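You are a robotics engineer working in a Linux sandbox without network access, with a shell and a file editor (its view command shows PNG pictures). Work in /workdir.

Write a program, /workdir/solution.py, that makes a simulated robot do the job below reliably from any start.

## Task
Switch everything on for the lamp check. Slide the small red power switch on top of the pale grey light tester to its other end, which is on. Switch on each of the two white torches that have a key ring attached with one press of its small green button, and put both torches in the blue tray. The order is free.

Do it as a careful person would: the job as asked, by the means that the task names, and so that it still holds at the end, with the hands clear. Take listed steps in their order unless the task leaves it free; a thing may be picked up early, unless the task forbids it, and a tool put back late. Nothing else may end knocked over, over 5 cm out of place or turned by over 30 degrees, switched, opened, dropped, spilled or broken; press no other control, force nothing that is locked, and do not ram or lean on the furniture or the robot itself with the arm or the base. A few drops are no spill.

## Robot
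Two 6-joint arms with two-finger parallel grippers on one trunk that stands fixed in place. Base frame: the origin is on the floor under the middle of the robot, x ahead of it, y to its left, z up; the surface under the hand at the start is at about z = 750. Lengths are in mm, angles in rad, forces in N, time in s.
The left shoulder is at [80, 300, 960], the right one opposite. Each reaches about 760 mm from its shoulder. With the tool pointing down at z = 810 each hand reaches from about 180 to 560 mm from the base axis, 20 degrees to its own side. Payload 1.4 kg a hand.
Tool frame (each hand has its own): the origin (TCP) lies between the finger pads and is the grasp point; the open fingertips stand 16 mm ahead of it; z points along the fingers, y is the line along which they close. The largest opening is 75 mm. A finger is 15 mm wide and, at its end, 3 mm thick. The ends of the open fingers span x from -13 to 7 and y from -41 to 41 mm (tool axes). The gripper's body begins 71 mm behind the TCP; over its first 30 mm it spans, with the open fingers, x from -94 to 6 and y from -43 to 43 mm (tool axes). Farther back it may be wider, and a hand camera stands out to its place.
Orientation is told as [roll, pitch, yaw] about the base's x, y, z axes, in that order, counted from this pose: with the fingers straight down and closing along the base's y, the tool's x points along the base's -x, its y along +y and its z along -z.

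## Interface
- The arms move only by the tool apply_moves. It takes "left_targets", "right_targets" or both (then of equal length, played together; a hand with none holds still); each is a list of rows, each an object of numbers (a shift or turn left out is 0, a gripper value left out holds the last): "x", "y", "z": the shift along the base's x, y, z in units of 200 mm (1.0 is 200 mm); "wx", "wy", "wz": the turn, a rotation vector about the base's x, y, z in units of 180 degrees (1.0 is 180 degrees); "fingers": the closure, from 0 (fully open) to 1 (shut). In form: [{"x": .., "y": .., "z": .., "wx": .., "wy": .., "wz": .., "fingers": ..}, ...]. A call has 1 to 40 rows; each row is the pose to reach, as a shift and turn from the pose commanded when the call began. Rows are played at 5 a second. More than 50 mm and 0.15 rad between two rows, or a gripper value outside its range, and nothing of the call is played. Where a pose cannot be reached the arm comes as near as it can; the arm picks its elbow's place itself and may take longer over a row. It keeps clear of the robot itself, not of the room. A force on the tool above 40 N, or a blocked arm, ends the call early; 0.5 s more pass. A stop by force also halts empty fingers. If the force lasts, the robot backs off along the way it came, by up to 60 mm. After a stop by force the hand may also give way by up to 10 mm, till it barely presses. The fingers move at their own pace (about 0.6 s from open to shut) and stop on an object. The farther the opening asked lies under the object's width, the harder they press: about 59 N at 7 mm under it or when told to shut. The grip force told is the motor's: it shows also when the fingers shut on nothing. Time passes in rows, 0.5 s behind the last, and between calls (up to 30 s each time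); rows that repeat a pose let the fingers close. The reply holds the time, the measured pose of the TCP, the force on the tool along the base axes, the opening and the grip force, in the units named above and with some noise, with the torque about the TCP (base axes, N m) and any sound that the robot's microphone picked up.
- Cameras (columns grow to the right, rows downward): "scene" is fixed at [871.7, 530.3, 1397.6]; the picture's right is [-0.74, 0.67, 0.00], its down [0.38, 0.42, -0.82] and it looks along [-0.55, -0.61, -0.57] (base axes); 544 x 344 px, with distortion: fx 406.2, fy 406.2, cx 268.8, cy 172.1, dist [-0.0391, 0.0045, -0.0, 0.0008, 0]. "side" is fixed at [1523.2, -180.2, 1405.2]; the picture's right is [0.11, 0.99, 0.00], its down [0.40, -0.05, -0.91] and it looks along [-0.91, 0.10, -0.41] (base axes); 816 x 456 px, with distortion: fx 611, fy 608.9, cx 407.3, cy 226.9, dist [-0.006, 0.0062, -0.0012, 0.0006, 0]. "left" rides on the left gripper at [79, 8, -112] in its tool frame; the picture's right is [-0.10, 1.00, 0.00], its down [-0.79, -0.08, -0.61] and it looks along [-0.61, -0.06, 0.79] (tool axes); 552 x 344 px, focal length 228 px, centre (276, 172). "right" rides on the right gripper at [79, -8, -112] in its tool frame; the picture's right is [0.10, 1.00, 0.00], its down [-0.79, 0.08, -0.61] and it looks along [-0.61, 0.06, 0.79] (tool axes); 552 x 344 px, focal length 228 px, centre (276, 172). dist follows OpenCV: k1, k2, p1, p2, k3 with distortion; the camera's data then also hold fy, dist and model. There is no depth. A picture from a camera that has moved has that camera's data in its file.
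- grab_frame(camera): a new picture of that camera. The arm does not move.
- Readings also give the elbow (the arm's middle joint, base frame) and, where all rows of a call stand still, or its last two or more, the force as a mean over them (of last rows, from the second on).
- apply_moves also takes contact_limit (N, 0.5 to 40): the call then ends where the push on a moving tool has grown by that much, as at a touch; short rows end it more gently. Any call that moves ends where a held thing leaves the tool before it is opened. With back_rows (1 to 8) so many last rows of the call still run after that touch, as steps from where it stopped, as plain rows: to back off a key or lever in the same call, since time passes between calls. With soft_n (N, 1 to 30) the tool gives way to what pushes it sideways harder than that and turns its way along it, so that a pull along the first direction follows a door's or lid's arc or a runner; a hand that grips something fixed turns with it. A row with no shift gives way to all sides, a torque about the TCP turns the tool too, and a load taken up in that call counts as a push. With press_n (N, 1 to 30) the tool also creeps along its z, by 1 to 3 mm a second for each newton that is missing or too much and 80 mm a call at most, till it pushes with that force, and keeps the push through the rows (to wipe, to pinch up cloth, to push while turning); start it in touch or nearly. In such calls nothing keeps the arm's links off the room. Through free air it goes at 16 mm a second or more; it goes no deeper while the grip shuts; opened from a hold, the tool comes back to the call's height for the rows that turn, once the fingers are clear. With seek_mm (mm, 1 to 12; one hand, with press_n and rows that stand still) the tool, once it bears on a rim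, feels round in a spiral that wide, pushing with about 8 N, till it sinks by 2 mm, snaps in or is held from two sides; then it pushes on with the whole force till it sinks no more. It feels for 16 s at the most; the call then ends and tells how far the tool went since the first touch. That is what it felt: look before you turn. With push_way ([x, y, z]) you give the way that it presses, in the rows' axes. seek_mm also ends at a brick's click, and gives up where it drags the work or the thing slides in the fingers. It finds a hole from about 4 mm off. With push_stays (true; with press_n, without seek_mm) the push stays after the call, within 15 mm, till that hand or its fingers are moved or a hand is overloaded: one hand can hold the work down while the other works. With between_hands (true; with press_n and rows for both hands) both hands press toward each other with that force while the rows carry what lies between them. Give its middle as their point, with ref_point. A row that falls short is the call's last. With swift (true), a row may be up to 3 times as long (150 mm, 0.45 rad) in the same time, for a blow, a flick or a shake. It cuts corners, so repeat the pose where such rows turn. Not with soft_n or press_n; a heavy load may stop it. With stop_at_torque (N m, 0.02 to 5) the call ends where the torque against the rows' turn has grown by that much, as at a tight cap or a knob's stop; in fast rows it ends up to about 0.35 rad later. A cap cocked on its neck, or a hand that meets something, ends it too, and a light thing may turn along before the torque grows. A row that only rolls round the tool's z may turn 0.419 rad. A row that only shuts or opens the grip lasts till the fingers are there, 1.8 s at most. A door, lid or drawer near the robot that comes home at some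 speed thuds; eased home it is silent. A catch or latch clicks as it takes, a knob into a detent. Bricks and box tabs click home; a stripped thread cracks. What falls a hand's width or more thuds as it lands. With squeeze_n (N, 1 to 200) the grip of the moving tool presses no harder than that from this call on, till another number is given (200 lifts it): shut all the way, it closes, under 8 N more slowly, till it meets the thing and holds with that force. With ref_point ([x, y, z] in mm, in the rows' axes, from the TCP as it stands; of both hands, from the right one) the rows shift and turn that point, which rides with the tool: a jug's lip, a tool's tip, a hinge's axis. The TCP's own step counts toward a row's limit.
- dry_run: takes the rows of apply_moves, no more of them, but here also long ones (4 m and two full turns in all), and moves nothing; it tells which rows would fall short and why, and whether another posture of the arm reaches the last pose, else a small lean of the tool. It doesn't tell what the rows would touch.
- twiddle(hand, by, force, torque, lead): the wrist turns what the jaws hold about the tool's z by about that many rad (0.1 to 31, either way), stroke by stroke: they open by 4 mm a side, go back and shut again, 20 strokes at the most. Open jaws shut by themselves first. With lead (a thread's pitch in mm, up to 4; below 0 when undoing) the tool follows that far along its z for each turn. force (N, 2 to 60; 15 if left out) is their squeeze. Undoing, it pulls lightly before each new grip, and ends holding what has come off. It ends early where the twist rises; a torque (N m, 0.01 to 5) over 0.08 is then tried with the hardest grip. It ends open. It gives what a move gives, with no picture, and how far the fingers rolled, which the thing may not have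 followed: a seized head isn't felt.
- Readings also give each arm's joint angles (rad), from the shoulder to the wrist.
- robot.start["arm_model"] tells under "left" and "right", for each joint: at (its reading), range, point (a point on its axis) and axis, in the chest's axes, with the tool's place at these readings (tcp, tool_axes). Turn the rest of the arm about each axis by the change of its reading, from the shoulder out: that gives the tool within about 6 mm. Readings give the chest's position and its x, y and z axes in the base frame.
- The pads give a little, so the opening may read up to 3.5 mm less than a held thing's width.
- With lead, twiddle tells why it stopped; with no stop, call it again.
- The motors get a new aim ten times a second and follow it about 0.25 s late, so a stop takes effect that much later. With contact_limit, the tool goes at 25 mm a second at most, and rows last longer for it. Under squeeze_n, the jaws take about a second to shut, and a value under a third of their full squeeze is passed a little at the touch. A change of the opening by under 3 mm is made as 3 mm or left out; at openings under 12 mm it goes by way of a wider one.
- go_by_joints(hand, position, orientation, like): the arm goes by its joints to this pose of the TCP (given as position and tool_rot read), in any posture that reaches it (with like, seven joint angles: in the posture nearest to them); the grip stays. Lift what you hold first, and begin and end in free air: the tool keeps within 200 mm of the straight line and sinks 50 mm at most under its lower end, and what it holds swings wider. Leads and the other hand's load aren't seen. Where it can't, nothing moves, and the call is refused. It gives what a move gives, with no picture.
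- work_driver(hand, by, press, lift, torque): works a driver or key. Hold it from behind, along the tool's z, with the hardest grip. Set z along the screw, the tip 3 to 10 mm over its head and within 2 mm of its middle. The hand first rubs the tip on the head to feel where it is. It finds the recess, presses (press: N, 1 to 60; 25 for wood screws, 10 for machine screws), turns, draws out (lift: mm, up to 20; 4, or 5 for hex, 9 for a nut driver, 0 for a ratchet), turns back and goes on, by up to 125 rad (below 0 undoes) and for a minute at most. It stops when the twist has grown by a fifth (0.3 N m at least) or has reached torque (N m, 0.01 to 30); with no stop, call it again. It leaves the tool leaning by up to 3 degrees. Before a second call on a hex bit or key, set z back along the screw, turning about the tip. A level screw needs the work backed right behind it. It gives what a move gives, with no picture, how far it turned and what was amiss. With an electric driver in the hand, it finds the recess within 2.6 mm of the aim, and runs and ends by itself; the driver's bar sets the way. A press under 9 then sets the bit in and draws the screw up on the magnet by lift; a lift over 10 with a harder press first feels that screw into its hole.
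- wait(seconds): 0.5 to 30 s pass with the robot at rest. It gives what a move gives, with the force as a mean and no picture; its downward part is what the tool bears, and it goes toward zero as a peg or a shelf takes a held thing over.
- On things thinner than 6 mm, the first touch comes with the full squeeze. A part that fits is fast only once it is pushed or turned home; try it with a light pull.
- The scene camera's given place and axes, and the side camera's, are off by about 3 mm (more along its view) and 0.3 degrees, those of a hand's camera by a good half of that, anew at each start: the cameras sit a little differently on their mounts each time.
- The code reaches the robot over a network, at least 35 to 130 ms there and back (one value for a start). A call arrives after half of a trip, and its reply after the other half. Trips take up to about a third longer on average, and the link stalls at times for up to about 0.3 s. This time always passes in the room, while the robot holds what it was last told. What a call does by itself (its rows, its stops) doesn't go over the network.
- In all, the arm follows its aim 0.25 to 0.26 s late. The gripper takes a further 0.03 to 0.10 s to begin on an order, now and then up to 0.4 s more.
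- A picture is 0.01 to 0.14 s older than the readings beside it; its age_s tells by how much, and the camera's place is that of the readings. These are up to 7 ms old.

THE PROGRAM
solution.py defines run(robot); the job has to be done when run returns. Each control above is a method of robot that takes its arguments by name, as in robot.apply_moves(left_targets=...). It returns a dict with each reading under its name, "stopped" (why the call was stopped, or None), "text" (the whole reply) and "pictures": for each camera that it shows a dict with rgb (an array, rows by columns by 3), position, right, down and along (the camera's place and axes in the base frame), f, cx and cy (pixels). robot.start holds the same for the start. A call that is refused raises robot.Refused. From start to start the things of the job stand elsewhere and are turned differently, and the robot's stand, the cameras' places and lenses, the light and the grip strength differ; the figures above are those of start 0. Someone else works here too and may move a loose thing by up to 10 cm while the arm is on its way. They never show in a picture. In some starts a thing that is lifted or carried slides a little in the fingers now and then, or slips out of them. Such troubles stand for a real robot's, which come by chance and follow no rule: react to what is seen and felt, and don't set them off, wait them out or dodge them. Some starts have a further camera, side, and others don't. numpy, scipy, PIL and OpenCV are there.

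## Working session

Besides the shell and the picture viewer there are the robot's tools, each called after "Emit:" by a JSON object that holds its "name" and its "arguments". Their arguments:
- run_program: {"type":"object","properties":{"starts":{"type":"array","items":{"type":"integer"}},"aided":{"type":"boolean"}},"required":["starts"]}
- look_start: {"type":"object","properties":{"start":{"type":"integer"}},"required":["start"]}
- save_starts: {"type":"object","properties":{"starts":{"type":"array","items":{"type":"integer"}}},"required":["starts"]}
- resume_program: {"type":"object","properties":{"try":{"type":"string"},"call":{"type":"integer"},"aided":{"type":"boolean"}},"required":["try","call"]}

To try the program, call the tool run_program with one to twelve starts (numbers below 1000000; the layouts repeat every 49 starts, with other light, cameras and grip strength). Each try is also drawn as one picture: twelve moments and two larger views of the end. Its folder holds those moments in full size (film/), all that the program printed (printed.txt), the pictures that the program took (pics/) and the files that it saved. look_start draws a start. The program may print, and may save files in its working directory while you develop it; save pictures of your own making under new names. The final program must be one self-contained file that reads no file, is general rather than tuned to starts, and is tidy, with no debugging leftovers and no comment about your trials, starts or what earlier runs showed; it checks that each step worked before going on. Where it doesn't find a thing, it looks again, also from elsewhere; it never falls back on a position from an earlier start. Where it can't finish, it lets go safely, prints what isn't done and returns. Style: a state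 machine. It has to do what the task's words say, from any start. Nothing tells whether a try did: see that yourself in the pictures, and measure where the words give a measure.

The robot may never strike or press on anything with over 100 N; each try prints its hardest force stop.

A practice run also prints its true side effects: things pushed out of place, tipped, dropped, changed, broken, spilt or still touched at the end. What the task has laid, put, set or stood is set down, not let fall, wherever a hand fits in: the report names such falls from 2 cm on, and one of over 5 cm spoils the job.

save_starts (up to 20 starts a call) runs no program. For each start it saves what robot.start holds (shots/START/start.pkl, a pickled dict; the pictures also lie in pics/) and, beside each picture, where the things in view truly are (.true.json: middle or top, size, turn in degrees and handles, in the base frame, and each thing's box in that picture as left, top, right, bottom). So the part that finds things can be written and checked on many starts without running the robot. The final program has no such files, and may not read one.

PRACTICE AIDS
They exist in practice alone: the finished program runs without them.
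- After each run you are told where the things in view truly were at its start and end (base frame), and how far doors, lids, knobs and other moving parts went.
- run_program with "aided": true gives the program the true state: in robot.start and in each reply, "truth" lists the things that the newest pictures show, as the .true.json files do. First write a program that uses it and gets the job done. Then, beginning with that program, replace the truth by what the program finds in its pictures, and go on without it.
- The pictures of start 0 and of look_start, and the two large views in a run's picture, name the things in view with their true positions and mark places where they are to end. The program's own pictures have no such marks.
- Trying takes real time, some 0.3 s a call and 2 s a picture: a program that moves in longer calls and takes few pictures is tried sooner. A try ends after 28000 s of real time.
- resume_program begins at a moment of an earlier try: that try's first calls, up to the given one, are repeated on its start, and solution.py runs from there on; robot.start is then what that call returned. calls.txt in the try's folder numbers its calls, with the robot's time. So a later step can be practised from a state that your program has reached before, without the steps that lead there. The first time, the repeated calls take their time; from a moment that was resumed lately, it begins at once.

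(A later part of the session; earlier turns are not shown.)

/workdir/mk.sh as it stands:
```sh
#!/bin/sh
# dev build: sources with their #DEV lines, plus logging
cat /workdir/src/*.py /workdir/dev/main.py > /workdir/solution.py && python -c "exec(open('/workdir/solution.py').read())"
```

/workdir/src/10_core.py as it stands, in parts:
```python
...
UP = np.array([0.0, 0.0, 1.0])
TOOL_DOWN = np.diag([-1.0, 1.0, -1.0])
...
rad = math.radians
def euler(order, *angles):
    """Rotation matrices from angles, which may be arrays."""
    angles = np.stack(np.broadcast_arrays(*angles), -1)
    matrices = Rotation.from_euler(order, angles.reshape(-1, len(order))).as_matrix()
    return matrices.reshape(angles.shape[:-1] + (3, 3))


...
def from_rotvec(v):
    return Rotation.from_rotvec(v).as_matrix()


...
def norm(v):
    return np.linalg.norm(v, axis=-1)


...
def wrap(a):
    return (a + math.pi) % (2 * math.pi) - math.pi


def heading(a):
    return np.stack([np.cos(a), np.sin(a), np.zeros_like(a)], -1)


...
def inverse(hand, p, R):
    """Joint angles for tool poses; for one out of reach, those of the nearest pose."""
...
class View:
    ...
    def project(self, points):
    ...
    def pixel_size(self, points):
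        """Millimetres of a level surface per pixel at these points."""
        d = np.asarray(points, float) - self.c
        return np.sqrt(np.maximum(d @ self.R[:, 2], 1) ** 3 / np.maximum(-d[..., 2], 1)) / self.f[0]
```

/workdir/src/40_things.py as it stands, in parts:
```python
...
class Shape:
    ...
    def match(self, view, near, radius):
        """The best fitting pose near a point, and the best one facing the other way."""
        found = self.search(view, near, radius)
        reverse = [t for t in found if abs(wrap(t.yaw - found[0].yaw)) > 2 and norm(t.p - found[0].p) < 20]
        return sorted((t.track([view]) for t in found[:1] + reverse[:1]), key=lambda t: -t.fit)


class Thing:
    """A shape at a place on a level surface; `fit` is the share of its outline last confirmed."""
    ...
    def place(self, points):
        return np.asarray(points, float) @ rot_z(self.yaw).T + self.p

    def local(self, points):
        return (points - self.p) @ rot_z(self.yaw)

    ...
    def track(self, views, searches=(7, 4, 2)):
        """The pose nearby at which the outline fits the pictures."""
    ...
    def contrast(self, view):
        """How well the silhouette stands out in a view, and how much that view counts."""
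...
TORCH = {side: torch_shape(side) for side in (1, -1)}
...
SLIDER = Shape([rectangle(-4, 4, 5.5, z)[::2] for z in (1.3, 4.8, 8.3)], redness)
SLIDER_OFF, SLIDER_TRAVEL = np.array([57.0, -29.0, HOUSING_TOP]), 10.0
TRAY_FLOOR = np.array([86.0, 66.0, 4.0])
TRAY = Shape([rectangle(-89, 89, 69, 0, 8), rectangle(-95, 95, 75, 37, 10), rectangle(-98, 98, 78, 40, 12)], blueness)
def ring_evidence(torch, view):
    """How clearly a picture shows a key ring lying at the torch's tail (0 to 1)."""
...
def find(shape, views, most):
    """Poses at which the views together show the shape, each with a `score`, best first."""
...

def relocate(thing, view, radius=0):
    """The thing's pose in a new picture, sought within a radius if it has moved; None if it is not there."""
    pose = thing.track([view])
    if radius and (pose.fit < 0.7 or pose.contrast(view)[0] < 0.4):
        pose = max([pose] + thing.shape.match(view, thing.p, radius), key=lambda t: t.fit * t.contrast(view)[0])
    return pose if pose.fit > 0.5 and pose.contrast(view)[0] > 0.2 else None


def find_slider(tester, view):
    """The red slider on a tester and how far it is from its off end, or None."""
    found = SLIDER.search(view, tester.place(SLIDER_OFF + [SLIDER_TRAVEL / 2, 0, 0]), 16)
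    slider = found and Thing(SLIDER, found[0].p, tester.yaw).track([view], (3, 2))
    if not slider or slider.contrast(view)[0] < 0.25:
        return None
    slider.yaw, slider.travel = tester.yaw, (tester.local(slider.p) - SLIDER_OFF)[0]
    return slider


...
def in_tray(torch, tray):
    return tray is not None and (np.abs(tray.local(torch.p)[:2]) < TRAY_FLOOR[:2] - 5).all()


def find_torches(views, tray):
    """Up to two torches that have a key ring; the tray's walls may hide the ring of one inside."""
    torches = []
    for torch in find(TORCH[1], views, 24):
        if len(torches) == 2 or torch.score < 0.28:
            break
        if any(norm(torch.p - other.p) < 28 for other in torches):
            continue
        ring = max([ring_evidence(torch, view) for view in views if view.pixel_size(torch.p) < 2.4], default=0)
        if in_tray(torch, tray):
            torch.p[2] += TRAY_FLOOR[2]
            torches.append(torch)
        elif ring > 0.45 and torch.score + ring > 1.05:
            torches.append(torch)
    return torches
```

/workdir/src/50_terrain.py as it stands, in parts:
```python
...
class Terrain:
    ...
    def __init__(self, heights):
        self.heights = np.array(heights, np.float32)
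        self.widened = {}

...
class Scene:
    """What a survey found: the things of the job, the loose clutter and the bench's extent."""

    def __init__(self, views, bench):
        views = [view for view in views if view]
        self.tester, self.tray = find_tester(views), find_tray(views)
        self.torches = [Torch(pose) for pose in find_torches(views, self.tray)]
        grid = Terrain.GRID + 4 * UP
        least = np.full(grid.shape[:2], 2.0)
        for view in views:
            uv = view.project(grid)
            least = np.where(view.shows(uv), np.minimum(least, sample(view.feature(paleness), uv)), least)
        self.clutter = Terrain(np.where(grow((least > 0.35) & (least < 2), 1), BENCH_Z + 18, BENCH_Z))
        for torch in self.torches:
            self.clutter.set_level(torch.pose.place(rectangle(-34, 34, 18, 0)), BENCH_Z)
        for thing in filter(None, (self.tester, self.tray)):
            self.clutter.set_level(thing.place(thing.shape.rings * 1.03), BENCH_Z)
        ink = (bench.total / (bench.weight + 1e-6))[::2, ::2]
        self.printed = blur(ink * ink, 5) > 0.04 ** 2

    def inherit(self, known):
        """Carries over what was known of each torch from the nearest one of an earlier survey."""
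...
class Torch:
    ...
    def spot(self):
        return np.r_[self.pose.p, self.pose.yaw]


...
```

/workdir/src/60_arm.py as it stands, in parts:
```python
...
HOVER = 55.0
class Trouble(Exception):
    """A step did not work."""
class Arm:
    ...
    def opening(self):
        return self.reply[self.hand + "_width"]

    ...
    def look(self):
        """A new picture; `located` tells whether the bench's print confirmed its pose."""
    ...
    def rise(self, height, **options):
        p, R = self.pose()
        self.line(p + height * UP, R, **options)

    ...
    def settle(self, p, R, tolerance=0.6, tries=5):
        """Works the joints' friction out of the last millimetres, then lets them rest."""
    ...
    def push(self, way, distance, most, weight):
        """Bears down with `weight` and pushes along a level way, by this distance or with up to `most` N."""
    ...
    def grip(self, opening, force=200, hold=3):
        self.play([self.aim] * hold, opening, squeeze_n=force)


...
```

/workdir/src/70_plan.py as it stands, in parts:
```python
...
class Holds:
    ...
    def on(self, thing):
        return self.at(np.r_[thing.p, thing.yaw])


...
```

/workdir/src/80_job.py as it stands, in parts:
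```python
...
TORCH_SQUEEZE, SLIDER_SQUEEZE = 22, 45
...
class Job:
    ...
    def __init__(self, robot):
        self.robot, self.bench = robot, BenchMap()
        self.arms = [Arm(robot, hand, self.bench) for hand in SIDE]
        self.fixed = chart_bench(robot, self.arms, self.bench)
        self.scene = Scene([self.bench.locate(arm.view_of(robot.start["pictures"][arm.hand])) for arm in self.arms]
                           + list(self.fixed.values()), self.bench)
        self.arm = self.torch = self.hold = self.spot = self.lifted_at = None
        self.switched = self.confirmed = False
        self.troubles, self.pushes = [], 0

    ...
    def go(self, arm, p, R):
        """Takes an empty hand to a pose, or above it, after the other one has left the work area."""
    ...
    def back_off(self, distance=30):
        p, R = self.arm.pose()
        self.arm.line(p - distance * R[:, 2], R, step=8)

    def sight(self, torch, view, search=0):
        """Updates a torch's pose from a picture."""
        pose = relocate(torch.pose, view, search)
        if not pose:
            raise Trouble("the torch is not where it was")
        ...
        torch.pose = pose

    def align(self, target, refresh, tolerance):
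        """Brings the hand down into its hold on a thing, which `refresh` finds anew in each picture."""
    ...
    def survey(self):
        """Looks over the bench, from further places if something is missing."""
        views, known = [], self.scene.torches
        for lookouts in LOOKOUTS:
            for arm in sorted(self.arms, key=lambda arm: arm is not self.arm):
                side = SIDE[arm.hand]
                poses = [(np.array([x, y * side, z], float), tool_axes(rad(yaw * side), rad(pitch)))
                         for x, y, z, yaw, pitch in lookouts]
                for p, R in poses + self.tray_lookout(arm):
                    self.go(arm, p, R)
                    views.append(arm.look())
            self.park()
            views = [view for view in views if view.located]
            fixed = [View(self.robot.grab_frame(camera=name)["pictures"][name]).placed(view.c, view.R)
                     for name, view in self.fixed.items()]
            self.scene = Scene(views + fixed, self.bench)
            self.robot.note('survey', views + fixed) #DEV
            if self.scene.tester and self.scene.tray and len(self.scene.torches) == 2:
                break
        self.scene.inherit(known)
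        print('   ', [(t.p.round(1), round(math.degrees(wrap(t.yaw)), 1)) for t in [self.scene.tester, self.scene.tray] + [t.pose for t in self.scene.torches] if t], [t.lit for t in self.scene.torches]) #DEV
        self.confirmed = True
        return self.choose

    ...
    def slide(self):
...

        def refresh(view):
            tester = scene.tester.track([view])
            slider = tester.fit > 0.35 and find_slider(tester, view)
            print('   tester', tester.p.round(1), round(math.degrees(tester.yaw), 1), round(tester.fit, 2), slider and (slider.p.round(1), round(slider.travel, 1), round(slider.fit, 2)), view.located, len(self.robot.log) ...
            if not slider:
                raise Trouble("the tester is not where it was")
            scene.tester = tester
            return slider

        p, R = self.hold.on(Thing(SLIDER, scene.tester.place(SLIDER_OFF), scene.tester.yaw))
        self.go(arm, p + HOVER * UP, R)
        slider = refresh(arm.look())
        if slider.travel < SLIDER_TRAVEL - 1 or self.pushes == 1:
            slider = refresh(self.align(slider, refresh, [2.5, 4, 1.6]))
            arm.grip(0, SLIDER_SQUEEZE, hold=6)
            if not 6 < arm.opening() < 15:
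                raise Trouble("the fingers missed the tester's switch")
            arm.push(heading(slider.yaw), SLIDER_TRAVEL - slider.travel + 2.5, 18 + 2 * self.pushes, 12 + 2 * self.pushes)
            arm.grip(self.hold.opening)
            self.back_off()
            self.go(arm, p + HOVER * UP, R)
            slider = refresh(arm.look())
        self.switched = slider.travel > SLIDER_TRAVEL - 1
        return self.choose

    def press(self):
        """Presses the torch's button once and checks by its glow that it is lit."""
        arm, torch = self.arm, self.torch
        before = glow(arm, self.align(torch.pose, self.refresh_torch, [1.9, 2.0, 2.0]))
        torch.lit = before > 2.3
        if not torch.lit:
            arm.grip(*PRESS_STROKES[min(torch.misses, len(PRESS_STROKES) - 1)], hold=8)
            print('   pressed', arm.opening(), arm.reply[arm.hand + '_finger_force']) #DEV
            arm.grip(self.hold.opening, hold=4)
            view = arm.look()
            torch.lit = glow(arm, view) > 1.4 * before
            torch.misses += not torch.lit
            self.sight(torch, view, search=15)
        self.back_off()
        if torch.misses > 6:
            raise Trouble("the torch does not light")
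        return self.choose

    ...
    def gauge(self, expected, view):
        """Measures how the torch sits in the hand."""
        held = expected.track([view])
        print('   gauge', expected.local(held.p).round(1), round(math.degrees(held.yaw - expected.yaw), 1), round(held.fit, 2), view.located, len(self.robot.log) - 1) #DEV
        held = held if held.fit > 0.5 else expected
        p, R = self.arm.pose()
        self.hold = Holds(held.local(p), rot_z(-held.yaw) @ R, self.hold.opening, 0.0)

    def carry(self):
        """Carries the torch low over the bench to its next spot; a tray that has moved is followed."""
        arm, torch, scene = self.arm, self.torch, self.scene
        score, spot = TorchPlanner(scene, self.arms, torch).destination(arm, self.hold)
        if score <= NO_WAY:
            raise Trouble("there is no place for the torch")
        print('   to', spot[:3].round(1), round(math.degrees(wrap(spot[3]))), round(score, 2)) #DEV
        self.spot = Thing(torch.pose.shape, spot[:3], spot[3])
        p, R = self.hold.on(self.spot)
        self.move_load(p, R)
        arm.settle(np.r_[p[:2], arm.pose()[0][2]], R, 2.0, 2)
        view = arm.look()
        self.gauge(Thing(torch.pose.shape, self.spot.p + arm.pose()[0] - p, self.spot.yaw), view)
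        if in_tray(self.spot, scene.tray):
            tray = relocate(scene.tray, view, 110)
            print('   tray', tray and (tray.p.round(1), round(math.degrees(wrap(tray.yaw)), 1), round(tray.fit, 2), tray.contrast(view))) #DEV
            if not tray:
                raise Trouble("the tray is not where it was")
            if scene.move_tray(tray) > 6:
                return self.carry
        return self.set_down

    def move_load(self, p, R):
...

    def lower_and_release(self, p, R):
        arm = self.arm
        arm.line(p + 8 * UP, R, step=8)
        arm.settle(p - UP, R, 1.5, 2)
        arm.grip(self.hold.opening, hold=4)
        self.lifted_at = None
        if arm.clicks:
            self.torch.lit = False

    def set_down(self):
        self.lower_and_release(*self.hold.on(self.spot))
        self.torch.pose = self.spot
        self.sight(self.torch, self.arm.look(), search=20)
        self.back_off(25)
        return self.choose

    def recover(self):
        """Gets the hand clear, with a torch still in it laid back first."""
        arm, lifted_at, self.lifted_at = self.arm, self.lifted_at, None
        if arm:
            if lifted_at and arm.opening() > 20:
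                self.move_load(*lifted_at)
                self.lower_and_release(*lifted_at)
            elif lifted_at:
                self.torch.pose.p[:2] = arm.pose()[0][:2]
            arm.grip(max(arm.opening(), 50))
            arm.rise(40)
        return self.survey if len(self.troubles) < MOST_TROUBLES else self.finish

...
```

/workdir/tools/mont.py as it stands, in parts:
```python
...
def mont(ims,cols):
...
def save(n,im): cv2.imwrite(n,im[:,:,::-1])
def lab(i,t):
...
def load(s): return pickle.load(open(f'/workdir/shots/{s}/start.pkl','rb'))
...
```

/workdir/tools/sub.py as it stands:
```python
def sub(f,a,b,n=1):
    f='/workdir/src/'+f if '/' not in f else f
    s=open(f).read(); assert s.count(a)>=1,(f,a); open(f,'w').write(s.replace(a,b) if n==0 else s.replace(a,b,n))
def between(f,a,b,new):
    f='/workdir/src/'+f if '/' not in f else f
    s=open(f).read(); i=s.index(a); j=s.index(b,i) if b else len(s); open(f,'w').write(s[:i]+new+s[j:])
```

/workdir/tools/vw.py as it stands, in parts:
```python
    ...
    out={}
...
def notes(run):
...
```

```bash
cd /workdir; cat > tools/tr.py <<'E'
exec(open('/workdir/tools/vw.py').read())
run,hand,a,b=sys.argv[1],sys.argv[2],int(sys.argv[3]),int(sys.argv[4])
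log=pickle.load(open(f'/workdir/runs/{run}/log.pkl','rb'))
def rd(o):
    r,p,y=o[hand+'_tool_rot']; return np.array(o[hand+'_position']),euler('ZYX',y,p,r)@TOOL_DOWN
aim=rd(log[0][2])
for i,(n,k,o) in enumerate(log):
    if n=='apply_moves' and hand+'_targets' in k:
        r=k[hand+'_targets'][-1]
        aim=aim[0]+200*np.array([r['x'],r['y'],r['z']]),from_rotvec(math.pi*np.array([r['wx'],r['wy'],r['wz']]))@aim[1]
        if a<=i<=b:
            q=inverse(hand,*rd(o)); qa=inverse(hand,*aim)
            print(i,len(k[hand+'_targets']),rd(o)[0],'lead',(aim[0]-rd(o)[0]).round(1),(1000*(qa-q)).round(0),o[hand+'_ft_force'],o[hand+'_width'],q.round(2))
    elif a<=i<=b: print(i,n)
E
python tools/tr.py 016_start7 right 108 121; cat > /tmp/t4.py <<'E'
exec(open('/workdir/tools/vw.py').read())
N=notes('016_start7')
ims=[lab(L[0].rgb,f'{n}{i} {L[0].located} {L[0].tool[0].round(1)}') for n,i,L in N if i in(109,113,119,120,207,213) and n!='survey']
save('/workdir/v/a.png',mont(ims,3))
E
python /tmp/t4.py
```

```text
108 6 [415.1   5.3 775.6] lead [-0.3 -0.  -0.3] [ 1.  1. -1.  2. -0.  0.] [0.4, 0.6, -0.3] 30.7 [ 0.73  0.77  1.6   0.37 -0.04 -0.07]
109 grab_frame
110 28 [ 585.5 -248.6  832.5] lead [ 0.5 -2.4 -3.5] [ -3.  16. -17.  11.  -8.   8.] [-5.8, -1.9, -0.2] 30.7 [ 0.12  0.93  1.07  0.81 -0.24  0.68]
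111 3 [ 585.9 -250.2  832.2] lead [ 0.6 -3.1 -3.3] [ -3.  13. -13.   8.  -9.   8.] [-6.3, -0.8, -0.3] 30.7 [ 0.12  0.94  1.04  0.83 -0.25  0.69]
112 2 [ 586.3 -249.4  832.5] lead [-0.4 -0.8 -0.3] [-1. -0.  2.  1. -2.  2.] [1.8, 1.5, -0.9] 30.7 [ 0.12  0.94  1.04  0.83 -0.25  0.69]
113 grab_frame
114 9 [ 586.9 -259.2  792. ] lead [-1.5 -1.3 -7.3] [-3. 17. -4. -0.  2. -2.] [-0.4, 0.1, 2.1] 30.7 [ 0.1   0.97  1.14  0.68 -0.25  0.68]
115 4 [ 583.3 -260.4  775.4] lead [-1.6 -1.6 -8.9] [-3. 19. -1. -6.  2. -4.] [1.1, 1.4, 3.4] 30.7 [ 0.1   1.    1.16  0.66 -0.24  0.68]
116 3 [ 584.4 -260.3  775.7] lead [-0.1 -1.7 -8.5] [-4. 20. -5. -9.  3. -5.] [-1.9, -0.1, 1.6] 30.7 [ 0.1   1.    1.15  0.66 -0.25  0.68]
117 2 [ 584.4 -259.5  776.2] lead [ 0.  -0.8 -0.5] [-2.  0.  1. -2.  1. -2.] [-1.6, -0.3, -0.2] 30.7 [ 0.1   1.    1.15  0.66 -0.25  0.68]
118 4 [ 586.  -259.3  776.9] lead [-1.6 -1.  -1.2] [-1.  2.  1.  5. -2. -1.] [2.1, -0.1, 0.3] 49.6 [ 0.1   1.    1.15  0.65 -0.24  0.68]
119 grab_frame
120 3 [ 586.  -259.3  777. ] lead [-1.6 -1.  -1.3] [-1.  2.  1.  5. -2. -1.] [1.8, 0.5, -0.6] 49.6 [ 0.1   1.    1.15  0.65 -0.24  0.68]
121 5 [ 582.7 -259.5  808.3] lead [3.3 0.2 8.7] [ -0.  -9. -15.  11.  -0.   1.] [-0.4, 1.1, -2.4] 49.6 [ 0.1   0.96  1.11  0.75 -0.24  0.68]
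```

View /workdir/v/a.png

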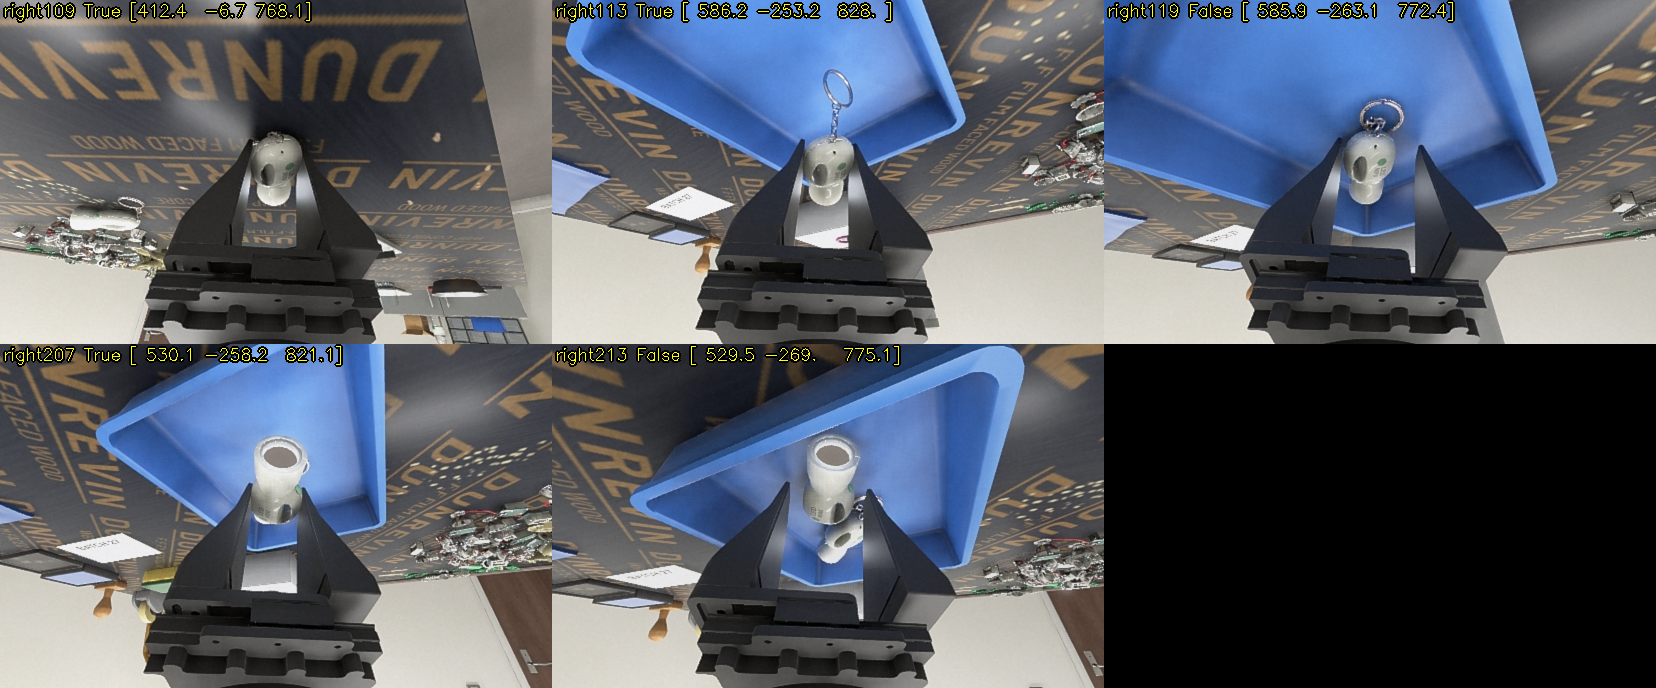

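```bash
cd /workdir; cat > /tmp/t4.py <<'E'
exec(open('/workdir/tools/vw.py').read())
N=notes('016_start7')
ims=[]
for n,i,L in N:
    if i in(7,9,11,96,113,119,124,126,129,131,133,207,213) and n!='survey':
        v=L[0]; t0=Thing(TRAY,[563,-257,750],rad(6)); t=t0.track([v],(14,9,6,3))
        print(n,i,v.located,t.p.round(1),round(math.degrees(t.yaw),1),round(t.fit,2))
        if i in(113,119,207,213):
            im=cv2.resize(v.rgb,None,fx=1.6,fy=1.6)
            for tt,c in((t0,(255,0,0)),(Thing(TRAY,[559,-264,750],rad(5)),(0,255,0))):
                for u in v.project(tt.place(TRAY.rings[2])): cv2.circle(im,(int(u[0]*1.6),int(u[1]*1.6)),1,c,-1)
            ims.append(lab(im,i))
save('/workdir/v/a.png',mont(ims,2))
E
python /tmp/t4.py
```

```text
right 7 True [ 564.  -257.4  750. ] 5.5 0.89
right 9 True [ 562.9 -257.2  750. ] 5.2 0.86
right 11 True [ 562.6 -257.2  750. ] 5.7 0.98
right 96 True [ 563. -257.  750.] 6.0 0.0
right 113 True [ 562.6 -257.2  750. ] 5.5 0.85
right 119 False [ 557.9 -263.5  750. ] 5.1 0.67
right 124 True [ 574.  -262.8  750. ] 5.2 0.66
right 126 True [ 559.3 -263.6  750. ] 5.1 0.78
left 131 True [ 569.4 -263.5  750. ] 6.1 0.68
left 133 True [ 559.9 -267.9  750. ] 5.5 0.95
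right 207 True [ 562.1 -263.3  750. ] 5.3 0.8
right 213 False [ 559.1 -263.6  750. ] 5.1 0.69
```

View /workdir/v/a.png

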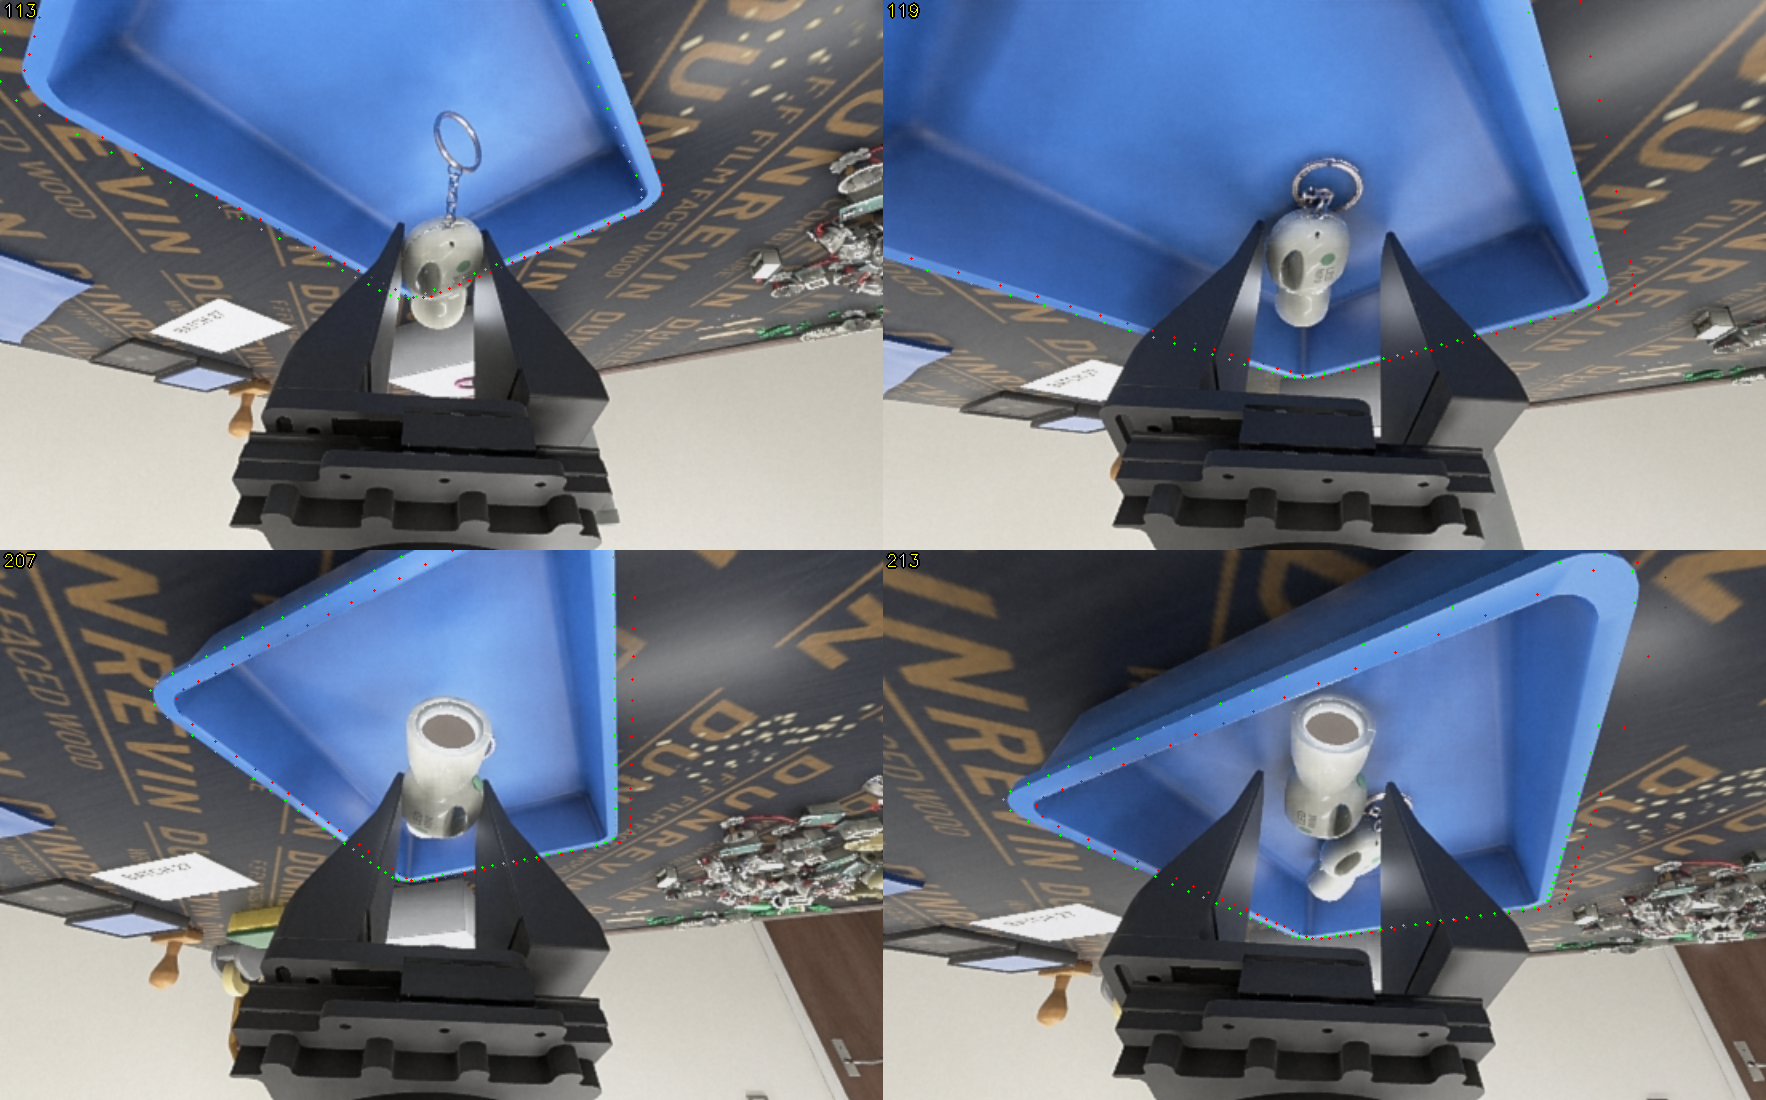

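```bash
cd /workdir; python - <<'E'
import sys; sys.path.insert(0,'tools')
from sub import *
between('40_things.py','def relocate(','def find_slider(','''def relocate(thing, view, radius=0):
    """The thing's pose in a new picture, sought within a radius if it has moved; None if it is not there.

    A picture taken at a flat angle can confirm a pose but is no good for measuring one.
    """
    ray = thing.p + thing.shape.middle * UP - view.c
    if not radius and -ray[2] < 0.55 * norm(ray):
        return thing if thing.contrast(view)[0] > 0.08 else None
    pose = thing.track([view])
    if radius and (pose.fit < 0.7 or pose.contrast(view)[0] < 0.4):
        pose = max([pose] + thing.shape.match(view, thing.p, radius), key=lambda t: t.fit * t.contrast(view)[0])
    return pose if pose.fit > 0.45 and pose.contrast(view)[0] > 0.2 else None


''')
between('40_things.py','def find_torches(',None,'''def find_torches(views, tray, known):
    """Up to two torches with a key ring. One in the tray, or near where one was known, may hide its ring."""
    torches = []
    for torch in find(TORCH[1], views, 24):
        if len(torches) == 2 or torch.score < 0.28:
            break
        if any(norm(torch.p - other.p) < 28 for other in torches):
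            continue
        ring = max([ring_evidence(torch, view) for view in views if view.pixel_size(torch.p) < 2.4], default=0)
        expected = any(norm(torch.p - other.pose.p) < 130 for other in known)
        print('      cand', torch.p.round(0), round(math.degrees(wrap(torch.yaw))), round(torch.score, 2), round(ring, 2), expected) #DEV
        if in_tray(torch, tray):
            torch.p[2] += TRAY_FLOOR[2]
            torches.append(torch)
        elif (ring > 0.45 and torch.score + ring > 1.05) or (expected and torch.score > 0.5):
            torches.append(torch)
    return torches


''')
sub('50_terrain.py','def __init__(self, views, bench):','def __init__(self, views, bench, known=()):')
sub('50_terrain.py','''find_torches(views, self.tray)]
''','''find_torches(views, self.tray, known)]
        self.inherit(known)
''')
sub('80_job.py','Scene(views + fixed, self.bench)','Scene(views + fixed, self.bench, known)')
sub('80_job.py','''        self.scene.inherit(known)
''','')
between('80_job.py','        def refresh(view):','    def press(self)','''        def refresh(view):
            tester = scene.tester.track([view], (16, 9, 5, 2))
            slider = tester.fit > 0.35 and find_slider(tester, view)
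            print('   tester', tester.p.round(1), round(math.degrees(tester.yaw), 1), round(tester.fit, 2), slider and (slider.p.round(1), round(slider.travel, 1), round(slider.fit, 2)), view.located, len(self.robot.log) - 1) #DEV
            if not slider:
                raise Trouble("the tester is not where it was")
            scene.tester = tester
            return slider

        def inspect():
            p, R = self.hold.on(Thing(SLIDER, scene.tester.place(SLIDER_OFF), scene.tester.yaw))
            self.go(arm, p + HOVER * UP, R)
            return refresh(arm.look())

        slider = inspect()
        if self.slider_on is None:
            self.slider_on = SLIDER_TRAVEL + np.clip(slider.travel, -1.5, 1.5)
        remaining = self.slider_on - slider.travel
        if remaining > 0.6:
            self.align(slider, refresh, [2.5, 4, 1.6])
            arm.grip(0, SLIDER_SQUEEZE, hold=6)
            if not 6 < arm.opening() < 15:
                raise Trouble("the fingers missed the tester's switch")
            weight = min(14 + 3 * self.pushes, 23)
            arm.push(heading(slider.yaw), remaining + 0.4 * self.pushes, weight, weight)
            arm.grip(self.hold.opening)
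            self.back_off()
            remaining = self.slider_on - inspect().travel
        self.switched = remaining <= 0.6
        return self.choose

''')
sub('80_job.py','self.spot = self.lifted_at = None','self.spot = self.lifted_at = self.slider_on = None')
sub('80_job.py','''        held = expected.track([view])
        print('   gauge', expected.local(held.p).round(1), round(math.degrees(held.yaw - expected.yaw), 1), round(held.fit, 2), view.located, len(self.robot.log) - 1) #DEV
        held = held if held.fit > 0.5 else expected
''','''        held = relocate(expected, view) or expected
        print('   gauge', expected.local(held.p).round(1), round(math.degrees(held.yaw - expected.yaw), 1), round(held.fit, 2), view.located, len(self.robot.log) - 1) #DEV
''')
sub('80_job.py','''        self.move_load(p, R)
        arm.settle(np.r_[p[:2], arm.pose()[0][2]], R, 2.0, 2)
        view = arm.look()
        self.gauge(Thing(torch.pose.shape, self.spot.p + arm.pose()[0] - p, self.spot.yaw), view)
''','''        if not in_tray(self.spot, scene.tray):
            # Coming in head first lets the key ring trail behind rather than end up under the torch.
            self.move_load(p - 45 * heading(self.spot.yaw), R)
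        self.move_load(p, R)
        view = arm.look()
        p, R = arm.pose()
        axes = R @ self.hold.R.T
        self.gauge(Thing(torch.pose.shape, p - axes @ self.hold.p, math.atan2(axes[1, 0], axes[0, 0])), view)
''')
between('80_job.py','    def lower_and_release(self','    def recover(self','''    def lower_and_release(self, p, R):
        arm = self.arm
        arm.settle(np.r_[p[:2], arm.pose()[0][2]], R, 2.0, 3)
        for _ in range(3):
            if arm.pose()[0][2] > p[2] + 1:
                arm.settle(np.r_[arm.pose()[0][:2], p[2] - 1], R, tries=1)
        print('   lowered', (arm.pose()[0] - p).round(1), arm.opening()) #DEV
        arm.grip(self.hold.opening, hold=4)
        self.lifted_at = None
        if arm.clicks:
            self.torch.lit = False

    def set_down(self):
        arm, torch = self.arm, self.torch
        self.lower_and_release(*self.hold.on(self.spot))
        torch.pose = self.spot
        self.back_off(28)
        arm.rise(30)
        self.sight(torch, arm.look(), search=30)
        return self.choose

''')
E
./mk.sh; cat > tools/res.sh <<'E'
#!/bin/sh
# condensed logs of a batch
for d in /workdir/runs/$1_start*; do echo "== $d"; grep -E "$2" $d/dbg.txt | cut -c1-170; done
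E
chmod +x tools/res.sh
```

```text
(no output)
```

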